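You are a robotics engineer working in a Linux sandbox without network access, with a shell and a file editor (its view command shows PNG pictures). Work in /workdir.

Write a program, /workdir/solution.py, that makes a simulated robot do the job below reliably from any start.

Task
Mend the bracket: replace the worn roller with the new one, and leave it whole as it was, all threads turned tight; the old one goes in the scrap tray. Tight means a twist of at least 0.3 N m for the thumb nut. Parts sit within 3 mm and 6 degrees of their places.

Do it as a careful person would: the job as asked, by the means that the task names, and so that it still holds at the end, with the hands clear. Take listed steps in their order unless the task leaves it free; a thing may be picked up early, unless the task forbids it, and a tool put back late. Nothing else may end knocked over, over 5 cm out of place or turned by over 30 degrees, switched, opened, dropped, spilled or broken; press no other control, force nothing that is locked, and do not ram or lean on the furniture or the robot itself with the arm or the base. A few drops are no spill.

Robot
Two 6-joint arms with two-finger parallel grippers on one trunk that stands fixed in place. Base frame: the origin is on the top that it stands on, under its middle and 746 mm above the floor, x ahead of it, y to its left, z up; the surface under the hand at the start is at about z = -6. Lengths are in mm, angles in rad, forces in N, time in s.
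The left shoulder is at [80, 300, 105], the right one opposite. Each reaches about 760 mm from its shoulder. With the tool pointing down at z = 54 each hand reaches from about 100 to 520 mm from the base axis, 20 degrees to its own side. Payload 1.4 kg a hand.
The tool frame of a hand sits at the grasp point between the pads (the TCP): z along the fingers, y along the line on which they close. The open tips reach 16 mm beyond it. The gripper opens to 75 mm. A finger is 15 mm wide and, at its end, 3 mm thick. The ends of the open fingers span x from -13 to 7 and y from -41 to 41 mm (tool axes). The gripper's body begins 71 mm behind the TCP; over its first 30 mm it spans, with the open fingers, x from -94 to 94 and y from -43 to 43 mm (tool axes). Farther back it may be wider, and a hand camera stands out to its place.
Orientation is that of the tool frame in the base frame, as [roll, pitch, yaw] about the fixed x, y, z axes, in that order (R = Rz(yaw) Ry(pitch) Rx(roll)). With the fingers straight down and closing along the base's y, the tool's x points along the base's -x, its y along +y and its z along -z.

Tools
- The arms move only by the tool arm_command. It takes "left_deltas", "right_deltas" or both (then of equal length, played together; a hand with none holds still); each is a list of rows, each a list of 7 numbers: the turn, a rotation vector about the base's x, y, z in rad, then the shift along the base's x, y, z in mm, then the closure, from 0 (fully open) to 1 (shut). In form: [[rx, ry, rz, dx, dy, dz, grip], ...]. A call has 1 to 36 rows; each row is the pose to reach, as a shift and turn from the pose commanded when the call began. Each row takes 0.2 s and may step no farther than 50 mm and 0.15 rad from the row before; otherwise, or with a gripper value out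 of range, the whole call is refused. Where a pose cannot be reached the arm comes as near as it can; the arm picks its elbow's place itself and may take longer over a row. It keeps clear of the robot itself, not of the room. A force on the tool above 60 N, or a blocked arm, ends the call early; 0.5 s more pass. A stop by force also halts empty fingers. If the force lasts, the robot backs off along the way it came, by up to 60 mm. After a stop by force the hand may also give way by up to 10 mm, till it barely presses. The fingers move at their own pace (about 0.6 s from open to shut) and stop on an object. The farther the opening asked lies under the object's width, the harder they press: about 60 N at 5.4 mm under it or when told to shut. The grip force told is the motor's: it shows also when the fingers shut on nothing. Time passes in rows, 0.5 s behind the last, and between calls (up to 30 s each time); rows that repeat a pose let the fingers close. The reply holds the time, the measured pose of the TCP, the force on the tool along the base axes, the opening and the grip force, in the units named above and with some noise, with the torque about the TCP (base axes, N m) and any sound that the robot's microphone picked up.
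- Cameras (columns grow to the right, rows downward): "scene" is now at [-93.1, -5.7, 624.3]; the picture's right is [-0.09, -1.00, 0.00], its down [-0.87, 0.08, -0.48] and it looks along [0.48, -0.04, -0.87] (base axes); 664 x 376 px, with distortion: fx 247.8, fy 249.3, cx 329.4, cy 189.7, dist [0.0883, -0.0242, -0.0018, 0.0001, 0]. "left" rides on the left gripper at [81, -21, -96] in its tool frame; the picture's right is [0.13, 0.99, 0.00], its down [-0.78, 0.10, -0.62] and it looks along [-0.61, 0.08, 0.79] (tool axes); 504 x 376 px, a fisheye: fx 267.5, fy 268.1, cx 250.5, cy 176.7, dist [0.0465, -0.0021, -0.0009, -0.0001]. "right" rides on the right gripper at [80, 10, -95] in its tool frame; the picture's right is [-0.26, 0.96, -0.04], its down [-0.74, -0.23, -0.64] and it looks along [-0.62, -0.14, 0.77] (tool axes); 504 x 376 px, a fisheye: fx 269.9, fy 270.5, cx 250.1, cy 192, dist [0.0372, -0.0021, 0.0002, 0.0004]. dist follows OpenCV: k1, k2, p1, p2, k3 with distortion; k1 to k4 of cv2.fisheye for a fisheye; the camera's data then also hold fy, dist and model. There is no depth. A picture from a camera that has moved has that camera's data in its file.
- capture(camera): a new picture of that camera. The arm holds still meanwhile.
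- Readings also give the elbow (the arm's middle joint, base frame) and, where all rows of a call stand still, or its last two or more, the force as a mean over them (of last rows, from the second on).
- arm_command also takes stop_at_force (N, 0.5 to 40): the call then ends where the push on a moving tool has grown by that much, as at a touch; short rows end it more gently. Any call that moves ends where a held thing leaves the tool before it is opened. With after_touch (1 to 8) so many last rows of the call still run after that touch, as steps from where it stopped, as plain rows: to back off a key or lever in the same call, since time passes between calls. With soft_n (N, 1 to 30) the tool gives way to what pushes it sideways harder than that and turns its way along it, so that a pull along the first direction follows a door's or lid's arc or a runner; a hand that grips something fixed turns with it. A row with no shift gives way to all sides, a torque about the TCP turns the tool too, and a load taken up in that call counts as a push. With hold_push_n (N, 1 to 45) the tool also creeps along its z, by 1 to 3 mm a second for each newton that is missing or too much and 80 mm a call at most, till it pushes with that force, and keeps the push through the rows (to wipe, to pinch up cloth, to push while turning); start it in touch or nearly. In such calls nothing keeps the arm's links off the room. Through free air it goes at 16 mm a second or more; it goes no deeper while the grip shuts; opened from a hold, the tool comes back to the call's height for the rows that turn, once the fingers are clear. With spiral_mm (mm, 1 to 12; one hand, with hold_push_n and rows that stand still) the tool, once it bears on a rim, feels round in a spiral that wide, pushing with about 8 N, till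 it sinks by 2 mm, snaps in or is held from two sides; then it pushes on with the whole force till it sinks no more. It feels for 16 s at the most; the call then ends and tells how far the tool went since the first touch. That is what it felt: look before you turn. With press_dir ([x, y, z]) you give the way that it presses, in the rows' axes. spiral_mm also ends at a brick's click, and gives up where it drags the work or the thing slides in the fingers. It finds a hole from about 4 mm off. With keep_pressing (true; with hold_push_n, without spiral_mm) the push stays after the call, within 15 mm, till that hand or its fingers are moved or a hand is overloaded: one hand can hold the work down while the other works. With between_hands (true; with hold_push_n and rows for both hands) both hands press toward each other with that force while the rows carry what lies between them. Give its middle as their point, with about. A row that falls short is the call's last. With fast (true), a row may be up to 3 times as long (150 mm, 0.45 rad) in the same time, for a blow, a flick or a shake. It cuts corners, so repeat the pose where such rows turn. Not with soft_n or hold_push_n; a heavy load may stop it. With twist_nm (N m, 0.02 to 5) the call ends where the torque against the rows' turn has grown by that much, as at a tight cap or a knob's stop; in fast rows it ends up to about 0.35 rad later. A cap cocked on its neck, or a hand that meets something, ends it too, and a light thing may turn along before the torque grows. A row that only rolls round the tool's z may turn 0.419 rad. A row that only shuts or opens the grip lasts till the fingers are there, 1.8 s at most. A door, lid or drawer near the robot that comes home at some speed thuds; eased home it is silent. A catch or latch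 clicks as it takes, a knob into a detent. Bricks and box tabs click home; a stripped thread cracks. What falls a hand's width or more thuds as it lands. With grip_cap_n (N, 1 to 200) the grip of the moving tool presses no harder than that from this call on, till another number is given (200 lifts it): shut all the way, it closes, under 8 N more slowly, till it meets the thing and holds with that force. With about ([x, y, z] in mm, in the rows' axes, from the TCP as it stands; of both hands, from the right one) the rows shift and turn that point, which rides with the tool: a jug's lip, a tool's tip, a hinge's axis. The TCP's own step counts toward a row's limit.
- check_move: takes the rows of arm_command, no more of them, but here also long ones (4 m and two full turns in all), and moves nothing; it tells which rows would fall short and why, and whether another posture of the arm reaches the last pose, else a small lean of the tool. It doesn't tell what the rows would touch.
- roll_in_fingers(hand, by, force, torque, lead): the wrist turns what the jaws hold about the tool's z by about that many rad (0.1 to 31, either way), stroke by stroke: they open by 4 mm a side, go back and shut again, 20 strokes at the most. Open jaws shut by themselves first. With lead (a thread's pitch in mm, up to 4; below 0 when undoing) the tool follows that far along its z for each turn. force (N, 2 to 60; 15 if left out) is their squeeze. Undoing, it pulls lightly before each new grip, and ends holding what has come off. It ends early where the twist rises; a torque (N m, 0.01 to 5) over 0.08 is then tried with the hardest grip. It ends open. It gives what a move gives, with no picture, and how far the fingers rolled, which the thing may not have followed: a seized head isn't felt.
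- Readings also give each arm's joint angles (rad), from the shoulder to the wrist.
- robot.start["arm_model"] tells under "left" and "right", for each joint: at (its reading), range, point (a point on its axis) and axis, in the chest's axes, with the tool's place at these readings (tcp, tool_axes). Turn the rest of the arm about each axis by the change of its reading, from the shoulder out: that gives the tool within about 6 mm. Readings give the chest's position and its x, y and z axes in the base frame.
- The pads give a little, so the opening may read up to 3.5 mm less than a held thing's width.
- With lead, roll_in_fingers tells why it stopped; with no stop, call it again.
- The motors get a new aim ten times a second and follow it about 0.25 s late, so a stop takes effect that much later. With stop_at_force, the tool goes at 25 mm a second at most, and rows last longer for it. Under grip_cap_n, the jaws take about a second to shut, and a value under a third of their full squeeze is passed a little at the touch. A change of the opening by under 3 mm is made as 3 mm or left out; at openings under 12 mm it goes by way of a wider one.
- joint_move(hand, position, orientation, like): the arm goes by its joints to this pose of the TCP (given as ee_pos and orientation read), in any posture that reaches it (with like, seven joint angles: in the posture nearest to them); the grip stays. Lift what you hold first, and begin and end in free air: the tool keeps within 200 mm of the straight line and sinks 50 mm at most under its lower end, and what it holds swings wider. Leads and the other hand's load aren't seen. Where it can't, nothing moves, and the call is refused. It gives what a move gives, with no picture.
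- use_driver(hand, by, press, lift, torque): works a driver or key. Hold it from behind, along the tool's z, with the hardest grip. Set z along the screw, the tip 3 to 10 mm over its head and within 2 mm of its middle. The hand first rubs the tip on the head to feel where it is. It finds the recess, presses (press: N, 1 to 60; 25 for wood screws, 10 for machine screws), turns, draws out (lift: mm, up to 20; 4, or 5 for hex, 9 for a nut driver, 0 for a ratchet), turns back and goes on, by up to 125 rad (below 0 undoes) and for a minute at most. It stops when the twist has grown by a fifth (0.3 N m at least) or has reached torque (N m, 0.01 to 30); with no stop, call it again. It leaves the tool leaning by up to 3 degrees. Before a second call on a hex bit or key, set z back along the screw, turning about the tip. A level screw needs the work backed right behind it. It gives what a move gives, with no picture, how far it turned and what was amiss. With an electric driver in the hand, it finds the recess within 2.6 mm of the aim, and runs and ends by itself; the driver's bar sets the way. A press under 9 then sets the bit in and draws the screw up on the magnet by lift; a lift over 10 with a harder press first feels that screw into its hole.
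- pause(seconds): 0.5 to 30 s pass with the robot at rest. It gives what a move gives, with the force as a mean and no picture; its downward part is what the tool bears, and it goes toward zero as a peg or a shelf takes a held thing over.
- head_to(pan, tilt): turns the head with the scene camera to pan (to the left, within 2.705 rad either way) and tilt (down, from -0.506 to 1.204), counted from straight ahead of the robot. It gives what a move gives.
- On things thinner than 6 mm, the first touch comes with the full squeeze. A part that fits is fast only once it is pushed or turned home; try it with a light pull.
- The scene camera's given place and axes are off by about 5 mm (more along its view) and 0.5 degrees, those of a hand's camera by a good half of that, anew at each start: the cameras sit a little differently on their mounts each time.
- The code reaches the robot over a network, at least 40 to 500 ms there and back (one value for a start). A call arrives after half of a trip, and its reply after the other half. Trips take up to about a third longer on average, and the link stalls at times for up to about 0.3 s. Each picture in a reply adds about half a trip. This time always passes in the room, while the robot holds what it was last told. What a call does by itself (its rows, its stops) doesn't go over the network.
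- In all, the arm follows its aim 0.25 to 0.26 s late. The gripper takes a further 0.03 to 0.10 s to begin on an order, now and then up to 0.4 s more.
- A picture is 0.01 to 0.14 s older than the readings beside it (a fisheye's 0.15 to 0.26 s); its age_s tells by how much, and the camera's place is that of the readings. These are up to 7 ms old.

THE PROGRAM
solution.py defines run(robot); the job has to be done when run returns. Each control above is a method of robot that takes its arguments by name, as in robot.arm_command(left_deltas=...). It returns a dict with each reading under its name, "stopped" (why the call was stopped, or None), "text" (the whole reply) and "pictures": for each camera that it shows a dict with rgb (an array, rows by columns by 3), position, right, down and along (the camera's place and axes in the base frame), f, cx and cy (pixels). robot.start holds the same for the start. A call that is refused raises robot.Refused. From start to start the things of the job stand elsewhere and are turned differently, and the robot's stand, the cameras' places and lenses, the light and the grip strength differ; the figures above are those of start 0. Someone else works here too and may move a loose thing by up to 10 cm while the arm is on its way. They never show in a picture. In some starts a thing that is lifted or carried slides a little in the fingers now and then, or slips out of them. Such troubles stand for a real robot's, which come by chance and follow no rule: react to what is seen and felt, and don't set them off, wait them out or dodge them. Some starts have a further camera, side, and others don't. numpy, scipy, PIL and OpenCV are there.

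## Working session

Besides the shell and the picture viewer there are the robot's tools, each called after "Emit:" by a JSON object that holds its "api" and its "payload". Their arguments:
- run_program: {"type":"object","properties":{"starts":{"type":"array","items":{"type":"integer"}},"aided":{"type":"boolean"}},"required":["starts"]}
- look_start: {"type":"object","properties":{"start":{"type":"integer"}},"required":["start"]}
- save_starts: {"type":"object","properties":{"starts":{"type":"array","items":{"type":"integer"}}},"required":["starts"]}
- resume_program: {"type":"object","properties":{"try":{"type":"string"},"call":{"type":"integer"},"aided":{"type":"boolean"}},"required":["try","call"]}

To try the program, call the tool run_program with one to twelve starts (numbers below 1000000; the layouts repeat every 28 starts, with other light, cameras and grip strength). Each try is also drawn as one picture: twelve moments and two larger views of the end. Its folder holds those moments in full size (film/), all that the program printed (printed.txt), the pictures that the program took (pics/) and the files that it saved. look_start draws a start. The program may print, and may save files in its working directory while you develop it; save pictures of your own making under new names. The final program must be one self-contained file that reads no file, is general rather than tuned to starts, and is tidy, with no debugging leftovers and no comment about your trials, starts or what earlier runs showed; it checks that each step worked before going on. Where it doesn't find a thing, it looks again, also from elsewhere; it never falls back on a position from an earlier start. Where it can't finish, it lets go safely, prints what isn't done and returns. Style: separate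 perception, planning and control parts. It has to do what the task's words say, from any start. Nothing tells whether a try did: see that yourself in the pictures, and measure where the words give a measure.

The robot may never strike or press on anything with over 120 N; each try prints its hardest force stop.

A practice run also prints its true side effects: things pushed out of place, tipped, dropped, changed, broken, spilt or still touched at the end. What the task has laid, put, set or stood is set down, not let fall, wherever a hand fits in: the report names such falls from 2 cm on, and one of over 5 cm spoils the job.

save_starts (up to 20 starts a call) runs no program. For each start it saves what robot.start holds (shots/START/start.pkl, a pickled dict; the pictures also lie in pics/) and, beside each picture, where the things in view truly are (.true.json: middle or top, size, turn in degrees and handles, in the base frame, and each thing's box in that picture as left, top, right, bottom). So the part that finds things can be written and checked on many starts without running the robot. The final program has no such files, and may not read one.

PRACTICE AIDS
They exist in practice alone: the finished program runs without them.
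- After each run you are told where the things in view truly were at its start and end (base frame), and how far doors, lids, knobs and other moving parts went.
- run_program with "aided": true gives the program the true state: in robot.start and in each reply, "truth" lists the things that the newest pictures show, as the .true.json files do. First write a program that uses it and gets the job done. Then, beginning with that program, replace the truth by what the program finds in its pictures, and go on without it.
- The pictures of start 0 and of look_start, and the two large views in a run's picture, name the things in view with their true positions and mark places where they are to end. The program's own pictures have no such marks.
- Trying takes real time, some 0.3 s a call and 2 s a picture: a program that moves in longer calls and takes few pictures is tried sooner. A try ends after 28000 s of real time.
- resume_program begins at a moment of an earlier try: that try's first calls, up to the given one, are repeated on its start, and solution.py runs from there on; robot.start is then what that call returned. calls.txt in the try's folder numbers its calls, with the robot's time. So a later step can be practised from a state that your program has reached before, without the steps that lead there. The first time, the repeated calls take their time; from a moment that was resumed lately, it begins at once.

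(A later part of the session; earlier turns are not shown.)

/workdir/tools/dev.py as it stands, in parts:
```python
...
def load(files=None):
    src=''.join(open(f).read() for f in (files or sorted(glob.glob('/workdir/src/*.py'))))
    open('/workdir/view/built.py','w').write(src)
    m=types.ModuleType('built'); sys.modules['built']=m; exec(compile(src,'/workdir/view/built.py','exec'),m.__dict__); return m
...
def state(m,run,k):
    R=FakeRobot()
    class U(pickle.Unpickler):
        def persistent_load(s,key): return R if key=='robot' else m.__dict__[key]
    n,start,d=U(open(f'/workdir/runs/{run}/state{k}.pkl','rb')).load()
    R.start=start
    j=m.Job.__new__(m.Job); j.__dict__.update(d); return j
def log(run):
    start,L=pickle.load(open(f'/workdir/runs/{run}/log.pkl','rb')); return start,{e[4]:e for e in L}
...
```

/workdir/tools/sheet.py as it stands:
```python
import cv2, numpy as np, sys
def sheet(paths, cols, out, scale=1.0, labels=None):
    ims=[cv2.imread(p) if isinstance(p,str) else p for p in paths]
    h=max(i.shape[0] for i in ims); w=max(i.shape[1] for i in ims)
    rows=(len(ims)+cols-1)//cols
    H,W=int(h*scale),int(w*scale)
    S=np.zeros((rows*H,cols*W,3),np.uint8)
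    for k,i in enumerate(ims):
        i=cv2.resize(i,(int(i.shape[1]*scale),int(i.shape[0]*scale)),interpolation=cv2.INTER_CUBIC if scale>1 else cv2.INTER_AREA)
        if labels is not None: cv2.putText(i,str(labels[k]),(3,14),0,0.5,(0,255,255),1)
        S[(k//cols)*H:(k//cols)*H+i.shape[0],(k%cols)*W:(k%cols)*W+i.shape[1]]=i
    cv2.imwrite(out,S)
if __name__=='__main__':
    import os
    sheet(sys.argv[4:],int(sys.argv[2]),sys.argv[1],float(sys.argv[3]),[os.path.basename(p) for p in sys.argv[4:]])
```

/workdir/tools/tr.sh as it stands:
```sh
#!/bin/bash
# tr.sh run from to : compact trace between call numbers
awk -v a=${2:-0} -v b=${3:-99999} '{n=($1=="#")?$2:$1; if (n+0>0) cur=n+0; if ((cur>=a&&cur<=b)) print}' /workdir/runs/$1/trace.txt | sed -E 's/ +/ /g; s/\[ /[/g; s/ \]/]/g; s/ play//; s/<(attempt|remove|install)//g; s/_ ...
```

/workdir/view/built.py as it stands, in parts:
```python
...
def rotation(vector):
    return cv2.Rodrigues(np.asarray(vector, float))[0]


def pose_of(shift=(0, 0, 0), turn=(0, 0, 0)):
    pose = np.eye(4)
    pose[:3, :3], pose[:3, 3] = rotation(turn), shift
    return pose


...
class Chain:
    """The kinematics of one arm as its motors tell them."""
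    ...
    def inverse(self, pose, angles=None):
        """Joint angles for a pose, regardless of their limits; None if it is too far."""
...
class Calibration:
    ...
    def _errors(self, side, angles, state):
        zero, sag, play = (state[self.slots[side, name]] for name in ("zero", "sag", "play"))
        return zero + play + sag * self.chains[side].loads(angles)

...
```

```bash
cd /workdir && cat > /tmp/a.py <<'E'
import sys; sys.path.insert(0,'/workdir/tools')
from dev import *
s,L=log(sys.argv[1])
for n in map(int,sys.argv[2:]):
    e=L[n]; print('---',n,e[0],{k:(np.round(v[0],2).tolist(),np.round(v[-1],2).tolist(),len(v)) if 'deltas' in k else v for k,v in e[1].items()}); 
    print(' | '.join(l for l in e[2]['text'].split('\n') if not l.startswith(('chest','head','time')) and 'torque' not in l and 'grip_force' not in l)[:1100])
E
python /tmp/a.py 020_start43 205 206 207 209 210; sed -n 1040,1072p runs/020_start39/trace.txt | sed -E 's/ +/ /g' | cut -c1-330; ls runs/020_start43 runs/020_start43/film
```

```text
--- 205 arm_command {'left_deltas': ([-0.0, -0.0, -0.0, -0.09, -0.31, -2.27, 0.81], [-0.0, -0.0, -0.0, -0.17, -0.32, -10.55, 0.81], 4)}
left_ee_pos: [128.4, -121.3, 27.9] | left_orientation: [2.876, 0.016, 0.182] | left_ft_force: [-1.4, 1.3, 4.6] | left_opening: 14.4 | left_joint angles: [1.52, 0.426, 0.0, 1.728, 0.723, 1.588, -1.442] | left_elbow: [67.0, 171.1, 345.1] | right_ee_pos: [231.5, -370.8, 187.8] | right_orientation: [3.112, 0.089, 2.801] | right_ft_force: [0.5, -1.3, -0.4] | right_opening: 74.9 | right_joint angles: [-0.407, -0.208, 0.0, 1.747, 1.515, 1.536, -0.066] | right_elbow: [29.0, -286.0, 363.0] | left joints allow a turn about the tool's z of: [0.524, -3.665]
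--- 206 arm_command {'left_deltas': ([0.0, 0.0, 0.0, 0.0, 0.0, 0.0, 0.81], [0.24, 0.09, 0.03, -15.26, 53.61, -51.88, 0.81], 9)}
left_ee_pos: [128.5, -118.8, 25.4] | left_orientation: [2.885, 0.014, 0.187] | left_ft_force: [-1.1, 2.5, 15.5] | left_opening: 14.1 | left_joint angles: [1.52, 0.429, 0.0, 1.731, 0.724, 1.592, -1.436] | left_elbow: [67.0, 169.9, 344.9] | left hand out of reach, approached as far as the arm can: row 9 (row 9: the arm would meet the robot's body; short by 10.0 mm and 0.035 rad) | right_ee_pos: [231.5, -370.8, 187.8] | right_orientation: [3.112, 0.089, 2.801] | right_ft_force: [-0.7, -0.4, -0.6] | right_opening: 74.9 | right_joint angles: [-0.407, -0.208, 0.0, 1.747, 1.515, 1.536, -0.066] | right_elbow: [29.0, -286.0, 363.0] | left joints allow a turn about the tool's z of: [0.0, -3.665]
--- 207 check_move {'right_deltas': ([0.0, -0.0, 0.41, 13.49, 73.48, 0.36, 0.0], [0.01, -0.04, 2.8, 91.58, 350.26, -79.13, 0.0], 18), 'left_deltas': ([-0.0, 0.0, -0.0, 0.0, -0.0, 0.0, 0.81], [-0.03, 0.18, 0.67, 2.76, 6.89, 10.09, 0.81], 18)}
every row is in reach
--- 209 arm_command {'left_deltas': ([0.0, 0.0, -0.0, 0.62, 0.02, 17.72, 0.81], [0.0, 0.0, -0.0, 1.48, 0.42, 112.33, 0.81], 6)}
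left_ee_pos: [118.4, -73.5, 84.9] | left_orientation: [3.105, 0.044, 0.208] | left_ft_force: [0.1, 0.2, -1.1] | left_opening: 14.4 | left_joint angles: [1.515, 0.393, 0.0, 1.504, 1.201, 1.532, -1.417] | left_elbow: [66.8, 179.0, 349.1] | right_ee_pos: [246.3, -298.8, 189.5] | right_orientation: [3.113, 0.092, -3.077] | right_ft_force: [-0.1, -0.4, 0.3] | right_opening: 74.9 | right_joint angles: [-0.007, -0.206, 0.0, 1.74, 1.518, 1.536, -0.072] | right_elbow: [26.1, -300.1, 363.1] | left joints allow a turn about the tool's z of: [0.524, -3.665]
--- 210 arm_command {'left_deltas': ([-0.0, -0.0, -0.0, -0.03, -0.15, 0.24, 0.0], [-0.03, 0.18, 0.67, -1.61, 36.04, 18.7, 0.0], 9)}
left_ee_pos: [114.9, -38.0, 105.2] | left_orientation: [-3.112, 0.216, 0.892] | left_ft_force: [0.3, 0.0, 0.0] | left_mean force: [0.23, -0.3, -0.17] | left_opening: 74.9 | left_joint angles: [1.415, 0.265, 0.0, 1.581, 1.169, 1.391, -0.826] | left_elbow: [74.0, 212.1, 359.9] | right_ee_pos: [246.3, -298.8, 189.5] | right_orientation: [3.113, 0.092, -3.077] | right_ft_force: [-0.3, 0.5, 1.3] | right_mean force: [0.17, -0.37, 0.12] | right_opening: 74.9 | right_joint angles: [-0.007, -0.206, 0.0, 1.74, 1.518, 1.536, -0.072] | right_elbow: [26.1, -300.1, 363.1] | left joints allow a turn about the tool's z of: [1.222, -2.967]
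 990 match [_m<fit<spot] n=42 q=0.99 [-0.2 0.2 0.3 0. -0. 0. ]
 990 spot bush True [ 251.3 -319.4 -0.6]
 991 play [move<pick_up<fetch] r tips [ 158.3 -222.4 17. ] err [ 0.7 -1.7 -0.4 6.3 4.4 2.9] F [-0.3 -0.7 -0.5] Tz -0.01 o 35.5
 992 play [move<pick_up<fetch] r tips [ 158.6 -223. 5.4] err [ 1. -2.2 -2.5 6.2 2.2 4.9] F [0.1 0.2 1.4] Tz 0.01 o 35.5
 993 play [settle<pick_up<fetch] r tips [ 157. -222.2 3.3] err [ 1.2 -0.5 -0.4 -1.2 0.3 -4.1] F [ 0.7 0.4 -0.2] Tz -0.03 o 35.5
 994 play [settle<pick_up<fetch] r tips [ 156.9 -222.2 2.6] err [ 1.2 -0.4 0.3 1.3 4.1 -0.1] F [ 0.7 -0.9 0.1] Tz 0.04 o 35.5
 995 play [settle<pick_up<fetch] r tips [ 157.1 -222.1 2.3] err [ 1. -0.5 0.5 -0.9 6.1 -1.1] F [-0.2 -0.5 0.3] Tz -0.05 o 35.5
 996 play [shut<grip<pick_up] r tips [ 157.9 -220.9 2.2] err [-0.5 -0.6 0.6 -0.7 2.1 2.9] F [-0.3 0. 0.5] Tz 0.0 o 18.2
 997 play [shut<grip<pick_up] r tips [ 157.8 -220.9 2.3] err [-0.3 -0.6 0.6 -0.8 4.1 0.9] F [-0.6 -0.5 0.3] Tz 0.01 o 18.6
 998 play [move<pick_up<fetch] r tips [ 156.5 -222.3 21.8] err [ 1.5 -0.2 1.5 -0.7 7.5 0.9] F [ 1.2 0.4 -0.4] Tz -0.01 o 18.6 part [ 156.3 -222.6 18.9]
 999 play [travel<hover<line_up] r tips [-101.3 17.5 124.1] err [-15.7 8.3 1.7 -39.8 -67.9 -1.1] F [ 0.1 -1. -0.2] Tz -0.05 o 18.6 part [-101.5 17.4 121.2]
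 1000 play [settle<travel<hover] r tips [-97. 2.2 122.6] err [ -1.5 2.2 3.2 -17.7 -34.1 0.5] F [ 0.3 0.7 -0.6] Tz -0.01 o 18.6 part [-97.1 1.9 119.7]
 1001 match [_m<look_at_bracket<look_at_bracket] n=578 q=0.86 [-1.1 -0.3 0.5 -0. 0. 0.3]
 1001 match [_m<gauge<line_up] n=18 q=0.83 [ 1.3 0.2 -0.8 -0.1 -0.4 -0. ]
 1001 gauge True r tips [-95.7 3.2 121.7] err [ -2.4 1.7 4.1 -17. -33.9 0.7] F [ 0.3 0.7 -0.6] Tz -0.01 o 18.6 part [-95.9 3.9 118.5]
 1002 play [move<line_up<put_on_post] r tips [-100.1 8.7 118. ] err [ -8.3 6.3 0.2 -20.2 -37.1 2.8] F [ 2. 1.3 -0.1] Tz 0.04 o 18.6 part [-100.4 9.4 114.8]
 1003 match [_m<look_at_bracket<look_at_bracket] n=566 q=0.87 [-1.4 -1.3 0.3 -0.1 0.1 0. ]
 1003 match [_m<gauge<line_up] n=18 q=0.72 [ 0.4 -0.1 -0.5 0.1 -0.6 0. ]
 1003 gauge True r tips [-99. 9.7 117.6] err [ -9. 6.2 0.5 -19. -38.5 1.2] F [ 2. 1.3 -0.1] Tz 0.04 o 18.6 part [-99.1 10.4 114.5]
 1004 play [move<line_up<put_on_post] r tips [-100.1 10. 116.7] err [ -9.5 6.4 -1.6 -18.6 -36.4 0.5] F [ 0. -0.3 -0.9] Tz -0.01 o 18.6 part [-100.3 10.7 113.6]
 1005 play [settle<line_up<put_on_post] r tips [-97.6 3.5 111.9] err [ -3.6 3.1 3.1 -4.9 -12.9 -1.1] F [-1.1 0.1 -0.6] Tz 0.04 o 18.9 part [-97.7 4.1 108.8]
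 1006 play [settle<line_up<put_on_post] r tips [-97.1 3.8 112.2] err [ -3.9 2.7 2.8 -7. -12.8 -0.1] F [1. 0.8 0.2] Tz 0.01 o 18.9 part [-97.2 4.4 109.1]
 1007 play [settle<line_up<put_on_post] r tips [-97.9 6. 115.3] err [ -5.9 3.7 -0.2 -11.9 -24.5 -0.7] F [-0.6 -0.4 -1.5] Tz -0.01 o 18.9 part [-98. 6.6 112.2]
 1008 play [move<push_to<slide_down] r tips [-97.9 4.7 111.8] err [ -4.7 3.5 -1.1 -6.9 -13.8 -0.1] F [-1.8 -1.1 -0.1] Tz -0.01 o 18.9 part [-98. 5.4 108.6]
 1009 play [push_to<slide_down<put_on_post] r tips [-97.1 3.8 111.5] err [ -3.9 2.7 -0.9 -4.9 -11.9 -0. ] F [-0.5 0.6 1.6] Tz 0.0 o 18.9 part [-97.3 4.4 108.4]
 1010 play [wiggle<push_to<slide_down] r tips [-97. 5.1 111.8] err [ -5.2 2.7 -1.2 -7.3 -15.4 -4.2] F [1.2 0. 2.5] Tz 0.05 o 18.9 part [-97.1 5.7 108.7]
 1011 play [wiggle<push_to<slide_down] r tips [-97.6 5.6 111.3] err [ -5.6 3.4 -0.7 -4.4 -17.4 -7.3] F [0.2 1.1 1.8] Tz -0.03 o 18.9 part [-97.7 6.3 108.2]
 1012 play [wiggle<push_to<slide_down] r tips [-94.2 4.2 110.9] err [ -4.7 -0.1 -0.2 1.8 -14.7 -0.2] F [ 0.2 0. -0.3] Tz 0.0 o 18.9 part [-94.2 4.9 107.7]
 # 1013 arm_command ['right hand out of reach, approached as far as the arm can: row 14 (row 14: joint 4 at its end (1 is at the shoulder); short by 6.0 mm and 0.035 rad)']
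While trying to fit the bush: the right arm was cut short: out of reach
 # 1014 arm_command ['right hand out of reach, approached as far as the arm can: row 1 (row 1: joint 4 at its end (1 is at the shoulder); short by 14.0 mm and 0.0 rad)']
While trying to fit the bush: the right arm was cut short: out of reach
 # 1015 arm_command ['right hand out of reach, approached as far as the arm can: row 1 (row 1: joint 4 at its end (1 is at the shoulder); short by 15.0 mm and 0.0 rad)']
runs/020_start43:
calls.txt
film
film.png
log.pkl
pics
printed.txt
solution.py
state-1.pkl
state0.pkl
state1.pkl
state2.pkl
state3.pkl
trace.txt
views.pkl

runs/020_start43/film:
00_0s.png
01_25s.png
02_40s.png
03_51s.png
04_66s.png
05_82s.png
06_93s.png
07_109s.png
08_135s.png
09_159s.png
10_189s.png
11_215s.png
```

```bash
cd /workdir && python /tmp/a.py 020_start39 998 999 1002 1012 1013 1014 | cut -c1-900; python - <<'E'
import sys; sys.path.insert(0,'/workdir/tools')
from dev import *
s,L=log('020_start39'); print(s['arm_model']['right']['range'])
E
W=200 ERR=1 tools/tr.sh 020_start39 900 990 | grep -v "check_move\|match" | tail -32
```

```text
--- 998 arm_command {'right_deltas': ([-0.0, 0.0, -0.0, -0.45, -0.4, 7.13, 1.0], [-0.0, 0.0, -0.0, -0.35, -0.49, 20.57, 1.0], 3)}
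left_ee_pos: [252.0, 294.1, 189.2] | left_orientation: [-3.07, 0.101, -3.115] | left_ft_force: [0.0, 0.3, 0.7] | left_opening: 74.9 | left_joint angles: [-0.031, -0.197, 0.0, 1.733, 1.503, 1.499, -0.007] | left_elbow: [27.8, 299.0, 364.2] | right_ee_pos: [251.6, -325.0, 34.5] | right_orientation: [3.122, 0.079, 3.044] | right_ft_force: [1.2, 0.4, -0.4] | right_opening: 18.6 | right_joint angles: [-0.14, -0.143, 0.0, 2.314, 0.892, 1.548, -0.042] | right_elbow: [43.0, -297.9, 366.1] | right joints allow a turn about the tool's z of: [2.269, -2.094]
--- 999 arm_command {'right_deltas': ([-0.0, 0.0, -0.0, -0.42, -0.47, 18.87, 1.0], [0.05, 0.02, 0.41, 83.19, 328.84, 102.53, 1.0], 25)}
left_ee_pos: [252.0, 294.1, 189.2] | left_orientation: [-3.07, 0.101, -3.115] | left_ft_force: [-0.3, 0.3, 1.1] | left_opening: 74.9 | left_joint angles: [-0.031, -0.197, 0.0, 1.733, 1.503, 1.499, -0.007] | left_elbow: [27.8, 299.0, 364.2] | right_ee_pos: [348.9, 16.5, 138.2] | right_orientation: [3.037, 0.138, -2.836] | right_ft_force: [0.1, -1.0, -0.2] | right_opening: 18.6 | right_joint angles: [0.773, 0.668, 0.0, 0.866, 1.438, 1.539, 0.464] | right_elbow: [191.1, -171.8, 312.1] | right joints allow a turn about the tool's z of: [1.571, -2.618]
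--- 1002 arm_command {'right_deltas': ([0.0, 0.0, 0.0, 2.16, 3.41, -3.24, 1.0], [-0.01, 0.01, 0.01, 1.57, 3.53, -7.21, 1.0], 2)}
left_ee_pos: [252.0, 294.0, 189.2] | left_orientation: [-3.07, 0.101, -3.117] | left_ft_force: [0.3, -1.3, -0.1] | left_opening: 74.9 | left_joint angles: [-0.031, -0.197, 0.0, 1.733, 1.503, 1.499, -0.005] | left_elbow: [27.8, 299.0, 364.2] | right_ee_pos: [341.2, 12.9, 131.5] | right_orientation: [3.056, 0.107, -2.833] | right_ft_force: [2.0, 1.3, -0.1] | right_opening: 18.6 | right_joint angles: [0.78, 0.661, 0.0, 0.904, 1.442, 1.543, 0.468] | right_elbow: [190.0, -172.0, 313.0] | right joints allow a turn about the tool's z of: [1.571, -2.618]
--- 1012 arm_command {'right_deltas': ([0.01, -0.05, -0.0, 12.31, 1.14, -1.28, 1.0], [-0.0, 0.0, 0.0, 0.03, -0.09, -0.53, 1.0], 17)}
left_ee_pos: [252.0, 294.1, 189.2] | left_orientation: [-3.07, 0.101, -3.116] | left_ft_force: [0.9, -0.3, -0.1] | left_opening: 74.9 | left_joint angles: [-0.031, -0.197, 0.0, 1.733, 1.503, 1.499, -0.007] | left_elbow: [27.8, 299.0, 364.2] | right_ee_pos: [339.3, 6.9, 123.9] | right_orientation: [3.079, 0.084, -2.829] | right_ft_force: [0.2, 0.0, -0.3] | right_opening: 18.9 | right_joint angles: [0.778, 0.663, 0.0, 0.934, 1.442, 1.553, 0.463] | right_elbow: [190.0, -172.3, 312.9] | right joints allow a turn about the tool's z of: [1.571, -2.618]
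--- 1013 arm_command {'right_deltas': ([0.01, -0.06, -0.0, 15.39, 1.55, -1.38, 1.0], [-0.0, 0.0, 0.0, 0.03, -0.08, -0.52, 1.0], 17)}
left_ee_pos: [252.0, 294.1, 189.2] | left_orientation: [-3.07, 0.101, -3.116] | left_ft_force: [-0.2, -0.1, 0.4] | left_opening: 74.9 | left_joint angles: [-0.031, -0.197, 0.0, 1.733, 1.503, 1.499, -0.007] | left_elbow: [27.8, 299.0, 364.2] | right_ee_pos: [330.4, 5.5, 116.8] | right_orientation: [3.084, 0.044, -2.827] | right_ft_force: [2.9, 1.3, 0.6] | right_opening: 21.8 | right_joint angles: [0.784, 0.663, 0.0, 0.967, 1.445, 1.539, 0.469] | right_elbow: [188.9, -170.9, 312.7] | right hand out of reach, approached as far as the arm can: row 14 (row 14: joint 4 at its end (1 is at the shoulder); short by 6.0 mm and 0.035 rad) | right joints allow a turn about the tool's z of: [1.571, -0.175]
--- 1014 arm_command {'right_deltas': ([0.0, -0.0, -0.0, -2.68, -3.13, 17.84, 1.0], [0.01, -0.02, -0.0, 1.8, -3.05, 23.62, 1.0], 5)}
left_ee_pos: [252.0, 294.1, 189.2] | left_orientation: [-3.07, 0.101, -3.116] | left_ft_force: [-0.7, -0.1, -0.5] | left_opening: 74.9 | left_joint angles: [-0.031, -0.197, 0.0, 1.733, 1.503, 1.499, -0.007] | left_elbow: [27.8, 299.0, 364.2] | right_ee_pos: [330.1, 5.3, 117.3] | right_orientation: [3.084, 0.044, -2.827] | right_ft_force: [2.9, 2.6, 0.3] | right_opening: 21.8 | right_joint angles: [0.784, 0.661, 0.0, 0.969, 1.447, 1.539, 0.469] | right_elbow: [188.9, -170.9, 312.7] | right hand out of reach, approached as far as the arm can: row 1 (row 1: joint 4 at its end (1 is at the shoulder); short by 14.0 mm and 0.0 rad) | right joints allow a turn about the tool's z of: [1.571, -0.175]
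[[-2.58309, 3.01942], [-1.53589, 2.05949], [0.0, 0.0], [0.03491, 3.05433], [-1.53589, 1.53589], [0.03491, 3.10669], [-2.05949, 2.05949]]
 957 [settle<pick_up<fetch] r tips [217.9 -127. 16.7] err [0.1 -0.6 -0.5 -1.5 -2.1 1.1] F [-2.3 0.6 -0.5] Tz 0.01 o 37.1
 958 spot bush True [360.2 -330.4 -1.2]
 959 [move<pick_up<fetch] r tips [216.9 -126.6 16.3] err [-1. -0.3 -0.3 0. -0.3 2.] F [0.5 -0.1 -0.2] Tz -0.01 o 37.1
 960 [move<pick_up<fetch] r tips [217.3 -127. 4.5] err [-0.8 -0.9 -2.1 -1.1 -2.4 4.] F [-0.4 -0.7 1.2] Tz 0.01 o 37.1
 961 [settle<pick_up<fetch] r tips [216.3 -127.7 2.6] err [0.2 -0.4 -0.4 -0.9 -2.5 4.] F [-0.2 0.1 0.2] Tz -0.01 o 37.1
 962 [shut<grip<pick_up] r tips [215.9 -127.7 1.5] err [0.5 -0.1 0.7 -2.2 1.5 -0.9] F [-0.2 -0.2 0.1] Tz 0.0 o 18.9
 963 [shut<grip<pick_up] r tips [216. -127.9 1.5] err [0.6 -0.3 0.7 -1.2 1.5 -0.9] F [-0.2 -0.4 0.3] Tz -0.01 o 18.9
 964 [move<pick_up<fetch] r tips [216.2 -127.9 19.9] err [0.5 -0.4 2.9 -2.2 8.7 -0.9] F [-0.8 0.5 -1.1] Tz -0.02 o 18.9 part [216.4 -127.5 17.2]
 965 [travel<hover<line_up] r tips [96. -0.3 123.4] err [-0.4 -1. 2.3 -1.3 1.2 0.5] F [1.2 0.4 -0.1] Tz 0.01 o 18.9 part [96.1 0.3 120.6]
 966 gauge True r tips [94.9 0.8 123.9] err [-0.8 -1. 1.8 0.8 -2.1 0.7] F [1.2 0.4 -0.1] Tz 0.01 o 18.9 part [95. 2.3 120.7]
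 967 [move<line_up<put_on_post] r tips [95. -2.3 116.9] err [0.7 -0.1 1.2 -1.3 10.3 1.4] F [1.2 1.3 0.1] Tz 0.0 o 18.9 part [95.1 -0.8 113.7]
 968 gauge True r tips [94.7 -1.7 117.] err [0.2 -0.2 1.2 0.3 7.4 1.4] F [1.2 1.3 0.1] Tz 0.0 o 18.9 part [94.8 -0.4 114.]
 969 [move<line_up<put_on_post] r tips [95.2 -1.7 114.2] err [0.4 -0.3 0.7 -1.3 4.6 0.6] F [2. 1.7 1.9] Tz -0.01 o 18.9 part [95.2 -0.4 111.2]
 970 [move<push_to<slide_down] r tips [95. -1.7 109.8] err [0.3 -0.1 0.7 -1.2 4.6 0.6] F [4. 1.5 1.3] Tz 0.05 o 18.9 part [95.1 -0.4 106.8]
 971 [push_to<slide_down<put_on_post] r tips [95.5 -1.7 106.2] err [0.3 -0.6 4.1 -1.3 8.5 0.6] F [1.4 1. 0.7] Tz 0.03 o 19.5 part [95.5 -0.4 103.3]
 972 [move<push_to<slide_down] r tips [95.2 -1.6 93.9] err [0.2 -0.3 0.3 0.9 6.6 0.6] F [0. 0.9 0.3] Tz 0.03 o 20.5 part [95.3 -0.3 91.]
 973 [move<push_to<slide_down] r tips [95.1 -2.1 89.6] err [0.7 -0.2 -0.5 0.9 5.6 0.6] F [1.4 1. 0.7] Tz 0.01 o 20.5 part [95.1 -0.8 86.6]
 974 [push_to<slide_down<put_on_post] r tips [94.7 -2.4 88.8] err [1.1 0.1 0.3 0.8 3.7 -1.4] F [-1.8 0. 0.3] Tz 0.0 o 20.5 part [94.7 -1.1 85.8]
 975 [move<slide_down<put_on_post] r tips [94.8 -2. 89.2] err [0.7 0.1 -1.6 0.9 3.6 0.6] F [0.5 -0.9 1.] Tz -0.01 o 20.5 part [94.8 -0.7 86.2]
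 976 [open<let_go<release] r tips [94.8 -2.1 89.2] err [0.7 0. -1.6 0.9 3.6 0.6] F [-0.6 -0.5 0.4] Tz 0.02 o 34.6
 977 [move<travel<hover] r tips [96.4 9.1 132.8] err [-10.2 -0.4 1.1 0.1 -35.7 -1.5] F [-2.3 -0.5 -2.2] Tz -0.02 o 34.6
 978 [travel<hover<look_at_post] r tips [96.3 10.2 132.6] err [-10. -0.2 1.3 0.8 -39.1 -1.6] F [-0.1 0.8 0.3] Tz 0.01 o 74.2
 979 [settle<travel<hover] r tips [95.3 9.3 132.] err [-9. 0.6 1.8 2.6 -32.2 -6.5] F [-3.4 -1. -3.6] Tz 0.01 o 74.2
 980 [settle<travel<hover] r tips [96.5 9.4 132.9] err [-9.2 -0.5 1. 1.1 -35.2 1.4] F [-0.7 -1.2 -2.1] Tz 0.01 o 74.2
 981 [settle<travel<hover] r tips [97.7 8.9 133.] err [-8.8 -1.7 0.9 1. -35.2 3.4] F [-1.6 -0.2 -1.5] Tz -0.05 o 74.2
 983 [travel<hover<look_at_post] r tips [97.2 7.3 131.8] err [-7.2 -1.4 2.1 4.3 -25.8 1.6] F [0.9 -0.2 -0.1] Tz 0.02 o 74.2
== step 15 fit the bush call 984 t 1228.2 size 0.9708 bracket [380.9 -90.26 -64.92]
 986 [travel<pick_up<fetch] r tips [157.7 -225.3 77.2] err [3.5 -2.6 -2.4 13.1 12.1 -1.1] F [1. 0.6 0.7] Tz -0.02 o 74.2
 987 spot bush True [251.6 -319.5 -1.]
 988 [move<pick_up<fetch] r tips [157.5 -223.9 18.6] err [2.5 -1.7 -2.4 13.7 9.2 0.9] F [-0.7 0.1 -0.2] Tz 0.0 o 47.4
 989 [settle<pick_up<fetch] r tips [158.6 -222.3 16.9] err [0.7 -1.8 -0.7 7.2 4.4 0.9] F [-2.4 -0.2 -0.6] Tz 0.01 o 35.5
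 990 spot bush True [251.3 -319.4 -0.6]
```

View /workdir/runs/020_start39/film/11_1290s.png

```text
The path /workdir/runs/020_start39/film/11_1290s.png does not exist. Please provide a valid path.
```

```bash
cd /workdir && cat > tools/aims.py <<'E'
"aims.py run from to : commanded (integrated) against read joint angles"
import sys; sys.path.insert(0,'/workdir/tools')
from dev import *
from scipy.spatial.transform import Rotation as R
m=load(); s,L=log(sys.argv[1]); a,b=int(sys.argv[2]),int(sys.argv[3])
ch={k:m.Chain(s,k) for k in('left','right')}
def rd(r,k): return m.pose_of(r[k+'_ee_pos'],R.from_euler('xyz',r[k+'_orientation']).as_rotvec())
cmd={k:rd(s,k) for k in ch}
for n in sorted(L):
    name,kw,r=L[n][:3]
    if name!='arm_command': continue
    for k in ch:
        if k+'_deltas' in kw:
            d=np.array(kw[k+'_deltas'][-1]); P=cmd[k].copy(); P[:3,:3]=m.rotation(d[:3])@P[:3,:3]; P[:3,3]+=d[3:6]; cmd[k]=P
            q=np.array(r[k+'_joint angles'])[m.JOINTS]
            if a<=n<=b:
                qc=ch[k].inverse(P,q); print(n,k[0],len(kw[k+'_deltas']),r['time'],'q',q.round(2),'cmd-q',None if qc is None else ((qc-q)*1000).round(), (P-rd(r,k))[:3,3].round(1),r['stopped'] or '')
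        if r['stopped'] or 'out of reach' in r['text']: cmd[k]=rd(r,k)
E
python tools/aims.py 020_start39 960 1008; ls runs/020_start39/film
```

```text
960 r 3 1202.0 q [-0.13  0.29  1.92  0.84  1.55 -0.03] cmd-q [ 5.  7.  1. -6.  2.  2.] [ 1.   1.  -2.5] 
961 r 1 1202.8 q [-0.13  0.28  1.93  0.83  1.55 -0.03] cmd-q [ 5. 11. -5. -2.  2. -1.] [ 1.5  1.1 -2.2] 
962 r 1 1204.8 q [-0.13  0.29  1.93  0.84  1.55 -0.04] cmd-q [ 3.  7. -5. -4.  2.  6.] [ 1.7  0.8 -1. ] 
963 r 1 1205.6 q [-0.13  0.29  1.93  0.84  1.55 -0.04] cmd-q [ 5.  7. -5. -4.  2.  5.] [ 1.8  1.  -1. ] 
964 r 3 1206.8 q [-0.13  0.27  1.88  0.91  1.55 -0.04] cmd-q [ 5. -4. -4. -0.  2.  5.] [1.9 0.9 1.8] 
965 r 15 1210.4 q [ 0.34  0.56  1.06  1.43  1.55 -0.01] cmd-q [  3.   7. -17.   9.   1.   2.] [0.9 1.1 1.5] 
967 r 2 1211.7 q [ 0.34  0.55  1.1   1.41  1.55 -0.01] cmd-q [-0. -1. -4. -4.  0. -2.] [1.7 0.4 0.6] 
969 r 2 1213.2 q [ 0.34  0.55  1.12  1.4   1.55 -0.01] cmd-q [ 1.  2. -4. -3.  0. -1.] [ 1.5  0.6 -0.1] 
970 r 3 1214.4 q [ 0.34  0.54  1.14  1.38  1.55 -0.01] cmd-q [-0.  1. -4. -3.  2. -1.] [1.8 0.6 0.4] 
971 r 3 1215.6 q [ 0.34  0.55  1.15  1.36  1.55 -0.01] cmd-q [  2.   8. -10.   3.   2.  -1.] [ 1.6  0.9 -0.8] 
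972 r 4 1217.0 q [ 0.34  0.54  1.21  1.31  1.55 -0.01] cmd-q [ 0. -2.  2. -7. -0. -0.] [1.6 0.8 0.1] 
973 r 3 1218.2 q [ 0.34  0.53  1.23  1.29  1.55 -0.01] cmd-q [ 0.  2. -0. -7. -0. -1.] [ 2.1  0.8 -0.6] 
974 r 3 1219.4 q [ 0.34  0.53  1.24  1.29  1.55 -0.01] cmd-q [-2. 14. -4. -5.  0. -1.] [ 2.4  0.4 -4.7] 
975 r 1 1220.2 q [ 0.34  0.53  1.24  1.29  1.55 -0.01] cmd-q [ 0.  5. -0. -9.  2. -1.] [ 2.2  0.5 -1.8] 
976 r 1 1221.2 q [ 0.34  0.53  1.24  1.29  1.55 -0.01] cmd-q [ 0.  5. -0. -9.  2. -1.] [ 2.2  0.6 -1.8] 
977 r 3 1222.6 q [ 0.34  0.56  1.01  1.44  1.55 -0.01] cmd-q [ 2.  1. -1. 36.  2. -1.] [-7.9 -2.4  0. ] 
978 r 4 1224.2 q [ 0.34  0.56  1.01  1.44  1.55 -0.01] cmd-q [ 1.  6. -6. 39.  1.  2.] [-7.6 -2.5  0.2] 
979 r 1 1225.0 q [ 0.34  0.56  1.01  1.44  1.55 -0.01] cmd-q [-3.  5. -6. 63. -1.  3.] [-12.9  -5.2   1.2] 
980 r 1 1225.8 q [ 0.34  0.56  1.01  1.44  1.55 -0.01] cmd-q [-3. -1.  3. 70.  1.  2.] [-16.4  -6.7   1.3] 
981 r 1 1226.6 q [ 0.33  0.56  1.01  1.44  1.55 -0.01] cmd-q [-1. -3.  3. 70.  8. -0.] [-16.5  -7.    1.9] 
983 r 4 1228.2 q [ 0.33  0.56  1.02  1.44  1.55 -0.  ] cmd-q [  1.   4. -14.  53.   1.   2.] [-9.5 -3.2  2.3] 
986 r 16 1232.8 q [-0.14 -0.2   2.14  1.13  1.56 -0.04] cmd-q [ 1.  7. -1. -2. -1.  3.] [ 0.9  0.2 -0.7] 
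988 r 5 1234.8 q [-0.14 -0.14  2.33  0.88  1.56 -0.04] cmd-q [-3.  6. -1. -3. -1. -3.] [ 0.9 -0.7 -0.8] 
989 r 1 1235.8 q [-0.14 -0.14  2.33  0.87  1.56 -0.04] cmd-q [-0.  5.  0. -5. -4. -0.] [ 0.9  0.6 -0.7] 
991 r 1 1236.7 q [-0.14 -0.14  2.33  0.87  1.56 -0.04] cmd-q [ 1.  2. -0. -1. -3. -1.] [ 0.6  0.5 -0.1] 
992 r 3 1237.9 q [-0.14 -0.12  2.36  0.82  1.56 -0.04] cmd-q [ 6. 11.  1. -6. -2.  2.] [ 0.8  1.1 -2.1] 
993 r 1 1238.7 q [-0.14 -0.12  2.37  0.81  1.55 -0.05] cmd-q [ 5. 13. -2. -7.  1.  6.] [ 1.6  0.9 -1.8] 
994 r 1 1239.5 q [-0.14 -0.11  2.37  0.8   1.55 -0.04] cmd-q [ 7. 10. -4. -8. -0.  8.] [ 2.5  1.1 -1.3] 
995 r 1 1240.3 q [-0.14 -0.11  2.37  0.8   1.55 -0.04] cmd-q [ 8.  7. -3. -9.  1.  8.] [ 3.1  1.5 -0.7] 
996 r 1 1242.6 q [-0.14 -0.11  2.37  0.8   1.55 -0.04] cmd-q [ 9.  5. -2. -5.  1.  6.] [ 1.7  1.8 -0.7] 
997 r 1 1243.4 q [-0.14 -0.11  2.37  0.8   1.55 -0.04] cmd-q [ 9.  5. -2. -5.  1.  6.] [ 1.8  1.7 -0.7] 
998 r 3 1244.6 q [-0.14 -0.14  2.31  0.89  1.55 -0.04] cmd-q [ 6.  4. -7. -2.  2.  5.] [3.1 0.7 0.7] 
999 r 25 1250.3 q [0.77 0.67 0.87 1.44 1.54 0.46] cmd-q [ -0.   9. -10.  75.   4.  -1.] [-11.  -12.   -0.4] 
1000 r 1 1251.1 q [0.78 0.63 0.93 1.45 1.54 0.47] cmd-q [ -3.   5. -17.  66.   2.  -1.] [ -8.1 -10.3   2.6] 
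1002 r 2 1252.5 q [0.78 0.66 0.9  1.44 1.54 0.47] cmd-q [-2.  6. -3. 70.  1. -6.] [-10.4 -12.7  -0.2] 
1004 r 2 1253.9 q [0.78 0.67 0.9  1.44 1.54 0.47] cmd-q [-2.  2.  9. 58. -0. -3.] [-10.1 -11.5  -2. ] 
1005 r 1 1255.2 q [0.78 0.66 0.93 1.44 1.54 0.47] cmd-q [-3.  6. -8. 70. -0. -2.] [ -9.5 -11.8   1.2] 
1006 r 1 1256.0 q [0.78 0.66 0.93 1.44 1.54 0.47] cmd-q [-1. -1. -6. 69. -1. -0.] [-10.6 -11.4   3.2] 
1007 r 1 1256.8 q [0.78 0.66 0.92 1.44 1.54 0.47] cmd-q [-1. -4.  7. 70. -1. -0.] [-12.1 -13.    2. ] 
1008 r 3 1258.0 q [0.78 0.67 0.92 1.44 1.54 0.47] cmd-q [-3.  2. -2. 57. -1. -2.] [ -8.5 -10.    0.5] 
00_0s.png
01_41s.png
02_77s.png
03_112s.png
04_188s.png
05_293s.png
06_462s.png
07_605s.png
08_745s.png
09_872s.png
10_1074s.png
11_1292s.png
```

```bash
cd /workdir && cat > /tmp/b.py <<'E'
import sys,os; sys.path.insert(0,'/workdir/tools')
from dev import *
from scipy.spatial.transform import Rotation as R
m=load()
def rd(r,k): return m.pose_of(r[k+'_ee_pos'],R.from_euler('xyz',r[k+'_orientation']).as_rotvec())
out=[]
for run in sorted(os.listdir('runs')):
    if run[:3] not in('016','018','020'): continue
    s,L=log(run); ks=sorted(int(f[5:-4]) for f in os.listdir('runs/'+run) if f.startswith('state'))
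    j=state(m,run,ks[-1]); cal=j.scene.calibration; ch=cal.chains; cmd={k:rd(s,k) for k in ch}; D={k:[] for k in ch}
    for n in sorted(L):
        name,kw,r=L[n][:3]
        if name!='arm_command': continue
        for k in ch:
            if k+'_deltas' in kw:
                d=np.array(kw[k+'_deltas'][-1]); P=cmd[k].copy(); P[:3,:3]=m.rotation(d[:3])@P[:3,:3]; P[:3,3]+=d[3:6]; cmd[k]=P
                q=np.array(r[k+'_joint angles'])[m.JOINTS]
                if q[3]>1.35 and n<30:
                    qc=ch[k].inverse(P,q)
                    if qc is not None and qc[3]>1.5: D[k].append((qc[3],q[3],cal._errors(k,q,cal.state)[3]))
            if r['stopped'] or 'out of reach' in r['text']: cmd[k]=rd(r,k)
    for k in ch:
        d=np.median(D[k],axis=0); out.append((d[2],run,k,d[0],d[1],cal.state[cal.slots[k,'zero']]))
for o in sorted(out): print(o[1],o[2][0],'err %.3f cmd %.3f read %.3f true %.3f'%(o[0],o[3],o[4],o[4]+o[0]),o[5])
E
python /tmp/b.py | awk 'NR<4 || NR>38'
```

```text
020_start39 l err -0.075 cmd 1.513 read 1.508 true 1.433 [ 0.01 -0.02  0.01 -0.08  0.07 -0.01]
020_start38 l err -0.065 cmd 1.514 read 1.508 true 1.443 [ 0.   -0.02  0.01 -0.07 -0.02 -0.03]
016_start49 l err -0.055 cmd 1.514 read 1.510 true 1.455 [ 0.   -0.01  0.01 -0.06  0.02  0.03]
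020_start40 r err 0.030 cmd 1.513 read 1.511 true 1.542 [-0.    0.    0.    0.03  0.02 -0.  ]
016_start37 l err 0.032 cmd 1.513 read 1.512 true 1.545 [-0.   -0.   -0.    0.03 -0.04  0.04]
020_start33 l err 0.034 cmd 1.514 read 1.520 true 1.554 [-0.   -0.    0.01  0.03  0.02  0.  ]
020_start104 l err 0.036 cmd 1.513 read 1.514 true 1.550 [-0.    0.01 -0.01  0.03  0.04  0.04]
016_start49 r err 0.037 cmd 1.513 read 1.511 true 1.548 [-0.   -0.01  0.    0.03  0.01 -0.01]
018_start77 r err 0.037 cmd 1.513 read 1.511 true 1.548 [-0.   -0.01 -0.    0.03  0.02 -0.01]
018_start55 l err 0.037 cmd 1.513 read 1.517 true 1.554 [-0.01 -0.01  0.01  0.03 -0.01 -0.04]
018_start76 l err 0.038 cmd 1.514 read 1.518 true 1.556 [-0.   -0.   -0.01  0.03  0.04  0.04]
020_start32 r err 0.040 cmd 1.513 read 1.510 true 1.550 [ 0.   -0.    0.    0.04  0.03 -0.06]
018_start102 r err 0.042 cmd 1.514 read 1.510 true 1.552 [ 0.    0.02 -0.01  0.04  0.02  0.03]
018_start55 r err 0.042 cmd 1.513 read 1.510 true 1.552 [-0.    0.01 -0.01  0.04  0.01 -0.05]
020_start34 r err 0.042 cmd 1.514 read 1.513 true 1.555 [-0.01  0.    0.    0.04 -0.01 -0.02]
016_start51 r err 0.044 cmd 1.514 read 1.522 true 1.566 [-0.    0.   -0.    0.04  0.01  0.03]
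016_start46 r err 0.044 cmd 1.513 read 1.510 true 1.554 [ 0.    0.   -0.01  0.04  0.02  0.03]
018_start107 r err 0.046 cmd 1.514 read 1.518 true 1.564 [-0.   -0.01 -0.    0.04 -0.    0.03]
020_start105 r err 0.048 cmd 1.514 read 1.513 true 1.561 [-0.   -0.02 -0.    0.05  0.02 -0.01]
020_start36 r err 0.049 cmd 1.513 read 1.508 true 1.557 [-0.01 -0.   -0.    0.05 -0.01  0.02]
020_start39 r err 0.089 cmd 1.513 read 1.458 true 1.547 [-0.01  0.   -0.01  0.08  0.02  0.01]
```

```bash
cd /workdir && for r in runs/020_*; do echo "$r $(grep -c '# [0-9]* check_move' $r/trace.txt)"; grep '# [0-9]* check_move' $r/trace.txt | sed -E "s/.*\['(left|right) hand[^(]*\(row ([0-9]+): ([^;]*);.*/\1 \3/" | sort | uniq -c | sort -rn | head -4 | cut -c1-100; done; python - <<'E'
import sys; sys.path.insert(0,'/workdir/tools')
from dev import *
s,L=log('020_start43'); print(np.array(L[103][1]['right_deltas'])[[0,7,8,9,10,12,14,16,17,18,19]]); print(L[21][2]['right_joint angles'])
E
```

```text
runs/020_start104 1
      1 right joint 4 at its end (1 is at the shoulder)
runs/020_start105 216
     10 left joint 4 at its end (1 is at the shoulder)
      7 left joint 6 at its end (1 is at the shoulder)
      3 left joint 4, 6 at its end (1 is at the shoulder)
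      1 right joint 4 at its end (1 is at the shoulder)
runs/020_start32 421
    103 right joint 6 at its end (1 is at the shoulder)
    100 right joint 4 at its end (1 is at the shoulder)
     95 right the arm would meet the other arm
     45 left joint 6 at its end (1 is at the shoulder)
runs/020_start33 51
     22 right joint 6 at its end (1 is at the shoulder)
     15 right joint 4 at its end (1 is at the shoulder)
     14 right the arm would meet the other arm
runs/020_start34 332
    138 right joint 4 at its end (1 is at the shoulder)
     70 right joint 6 at its end (1 is at the shoulder)
     40 right the arm would meet the other arm
     30 left joint 6 at its end (1 is at the shoulder)
runs/020_start35 40
     20 right joint 4, 6 at its end (1 is at the shoulder)
     14 right joint 4 at its end (1 is at the shoulder)
      6 right the arm would meet the other arm
runs/020_start36 206
     75 right joint 4, 6 at its end (1 is at the shoulder)
     66 right joint 4 at its end (1 is at the shoulder)
     64 right the arm would meet the other arm
      1 right joint 6 at its end (1 is at the shoulder)
runs/020_start38 74
     32 right the arm would meet the other arm
     22 right joint 4 at its end (1 is at the shoulder)
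     20 right joint 6 at its end (1 is at the shoulder)
runs/020_start39 210
     80 right joint 4, 6 at its end (1 is at the shoulder)
     71 right joint 4 at its end (1 is at the shoulder)
     59 right the arm would meet the other arm
runs/020_start40 181
     67 right joint 6 at its end (1 is at the shoulder)
     61 right joint 4 at its end (1 is at the shoulder)
     53 right the arm would meet the other arm
runs/020_start43 169
     75 right joint 6 at its end (1 is at the shoulder)
     57 right joint 4 at its end (1 is at the shoulder)
     36 right the arm would meet the other arm
      1    # 153 check_move ["right hand would fall short: row 19, 20 (row 19: the arm can't take th
runs/020_start98 205
     82 right joint 6 at its end (1 is at the shoulder)
     64 right joint 4 at its end (1 is at the shoulder)
     59 right the arm would meet the other arm
[[  0.    -0.     0.4   62.12  40.77  -0.08   0.  ]
 [  0.02   0.05   0.4  190.21 450.71 -77.29   0.  ]
 [  0.02   0.04   0.93 191.31 449.33 -59.44   0.  ]
 [  0.02   0.04   0.93 191.21 449.47 -77.29   0.  ]
 [  0.02   0.03   1.47 192.79 448.65 -59.65   0.  ]
 [  0.02   0.02   2.   194.32 448.75 -59.99   0.  ]
 [  0.01   0.     2.53 195.47 449.57 -60.37   0.  ]
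 [  0.01  -0.02   3.07 195.91 450.86 -60.72   0.  ]
 [  0.01  -0.02   3.07 195.82 451.   -78.56   0.  ]
 [ -0.     0.03  -2.68 195.53 452.24 -60.96   0.  ]
 [ -0.     0.03  -2.68 195.43 452.38 -78.81   0.  ]]
[-1.197, -0.211, 0.0, 1.744, 1.513, 1.546, -0.059]
```

```bash
cd /workdir && grep '# [0-9]* check_move' runs/020_start98/trace.txt | sed -E "s/ hand would fall short//; s/ \(1 is at the shoulder\)//; s/; another posture.*//" | awk 'NR<7 || (NR>60 && NR<64) || NR>200' | cut -c1-200; grep -B1 "each other" runs/020_start{98,36,38}/trace.txt | cut -c1-260; for r in runs/018_* runs/016_*; do grep -h -c "each other" $r/trace.txt; done | tr '\n' ' '
```

```text
   # 24 check_move ['right: row 1, 14, 15, 16, 17, 18, 19, 20, 21, 22, 23 (row 1: joint 4 at its end; short by 146.0 mm and 0.803 rad
   # 25 check_move ['right: row 14, 15, 16, 17, 18, 19, 20, 21, 22, 23 (row 14: the arm would meet the other arm; short by 12.0 mm and 0.367 rad
   # 26 check_move ['right: row 14, 15, 16, 17, 18, 19, 20, 21, 22, 23 (row 14: the arm would meet the other arm; short by 12.0 mm and 0.367 rad
   # 27 check_move ['right: row 1, 19, 20 (row 1: joint 4 at its end; short by 146.0 mm and 0.803 rad
   # 28 check_move ['right: row 19, 20 (row 19: joint 6 at its end; short by 8.0 mm and 2.618 rad
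   # 29 check_move ['right: row 19, 20 (row 19: joint 6 at its end; short by 8.0 mm and 2.618 rad
   # 84 check_move ['right: row 1, 21, 22, 23, 24 (row 1: joint 4 at its end; short by 146.0 mm and 0.803 rad
   # 85 check_move ['right: row 21, 22, 23, 24 (row 21: the arm would meet the other arm; short by 6.0 mm and 0.175 rad
   # 86 check_move ['right: row 21, 22, 23, 24 (row 21: the arm would meet the other arm; short by 5.0 mm and 0.157 rad
   # 514 check_move ['right: row 1, 2 (row 1: joint 6 at its end; short by 326.0 mm and 2.513 rad
   # 515 check_move ['right: row 1, 2 (row 1: joint 6 at its end; short by 323.0 mm and 2.269 rad
   # 516 check_move ['right: row 1, 2 (row 1: joint 6 at its end; short by 318.0 mm and 2.025 rad
   # 517 check_move ['right: row 1, 2 (row 1: joint 6 at its end; short by 313.0 mm and 1.78 rad
   # 1047 check_move ['right: row 5, 6, 7, 8, 9, 10, 11, 12, 13, 14 (row 5: the arm would meet the other arm; short by 12.0 mm and 0.367 rad
runs/020_start98/trace.txt-   # 224 check_move ['right hand would fall short: row 9 (row 9: the arm would meet the other arm; short by 4.0 mm and 0.07 rad; another posture of the arm reaches the last pose)']
runs/020_start98/trace.txt:While trying to take off the thumb nut: the hands would be in each other's way
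--
runs/020_start98/trace.txt-   # 1047 check_move ['right hand would fall short: row 5, 6, 7, 8, 9, 10, 11, 12, 13, 14 (row 5: the arm would meet the other arm; short by 12.0 mm and 0.367 rad; another posture of the arm reaches the last pose)']
runs/020_start98/trace.txt:While trying to fit the thumb nut: the hands would be in each other's way
--
runs/020_start36/trace.txt-   # 228 check_move ['right hand would fall short: row 11, 12, 13, 14 (row 11: the arm would meet the other arm; short by 10.0 mm and 0.192 rad; another posture of the arm reaches the last pose)']
runs/020_start36/trace.txt:While trying to take off the thumb nut: the hands would be in each other's way
--
runs/020_start38/trace.txt-   # 98 check_move ['right hand would fall short: row 4 (row 4: the arm would meet the other arm; short by 3.0 mm and 0.0 rad; another posture of the arm reaches the last pose)']
runs/020_start38/trace.txt:While trying to take off the thumb nut: the hands would be in each other's way
0 0 0 0 0 0 0 0 0 0 0 0 0 0 0 0 
```

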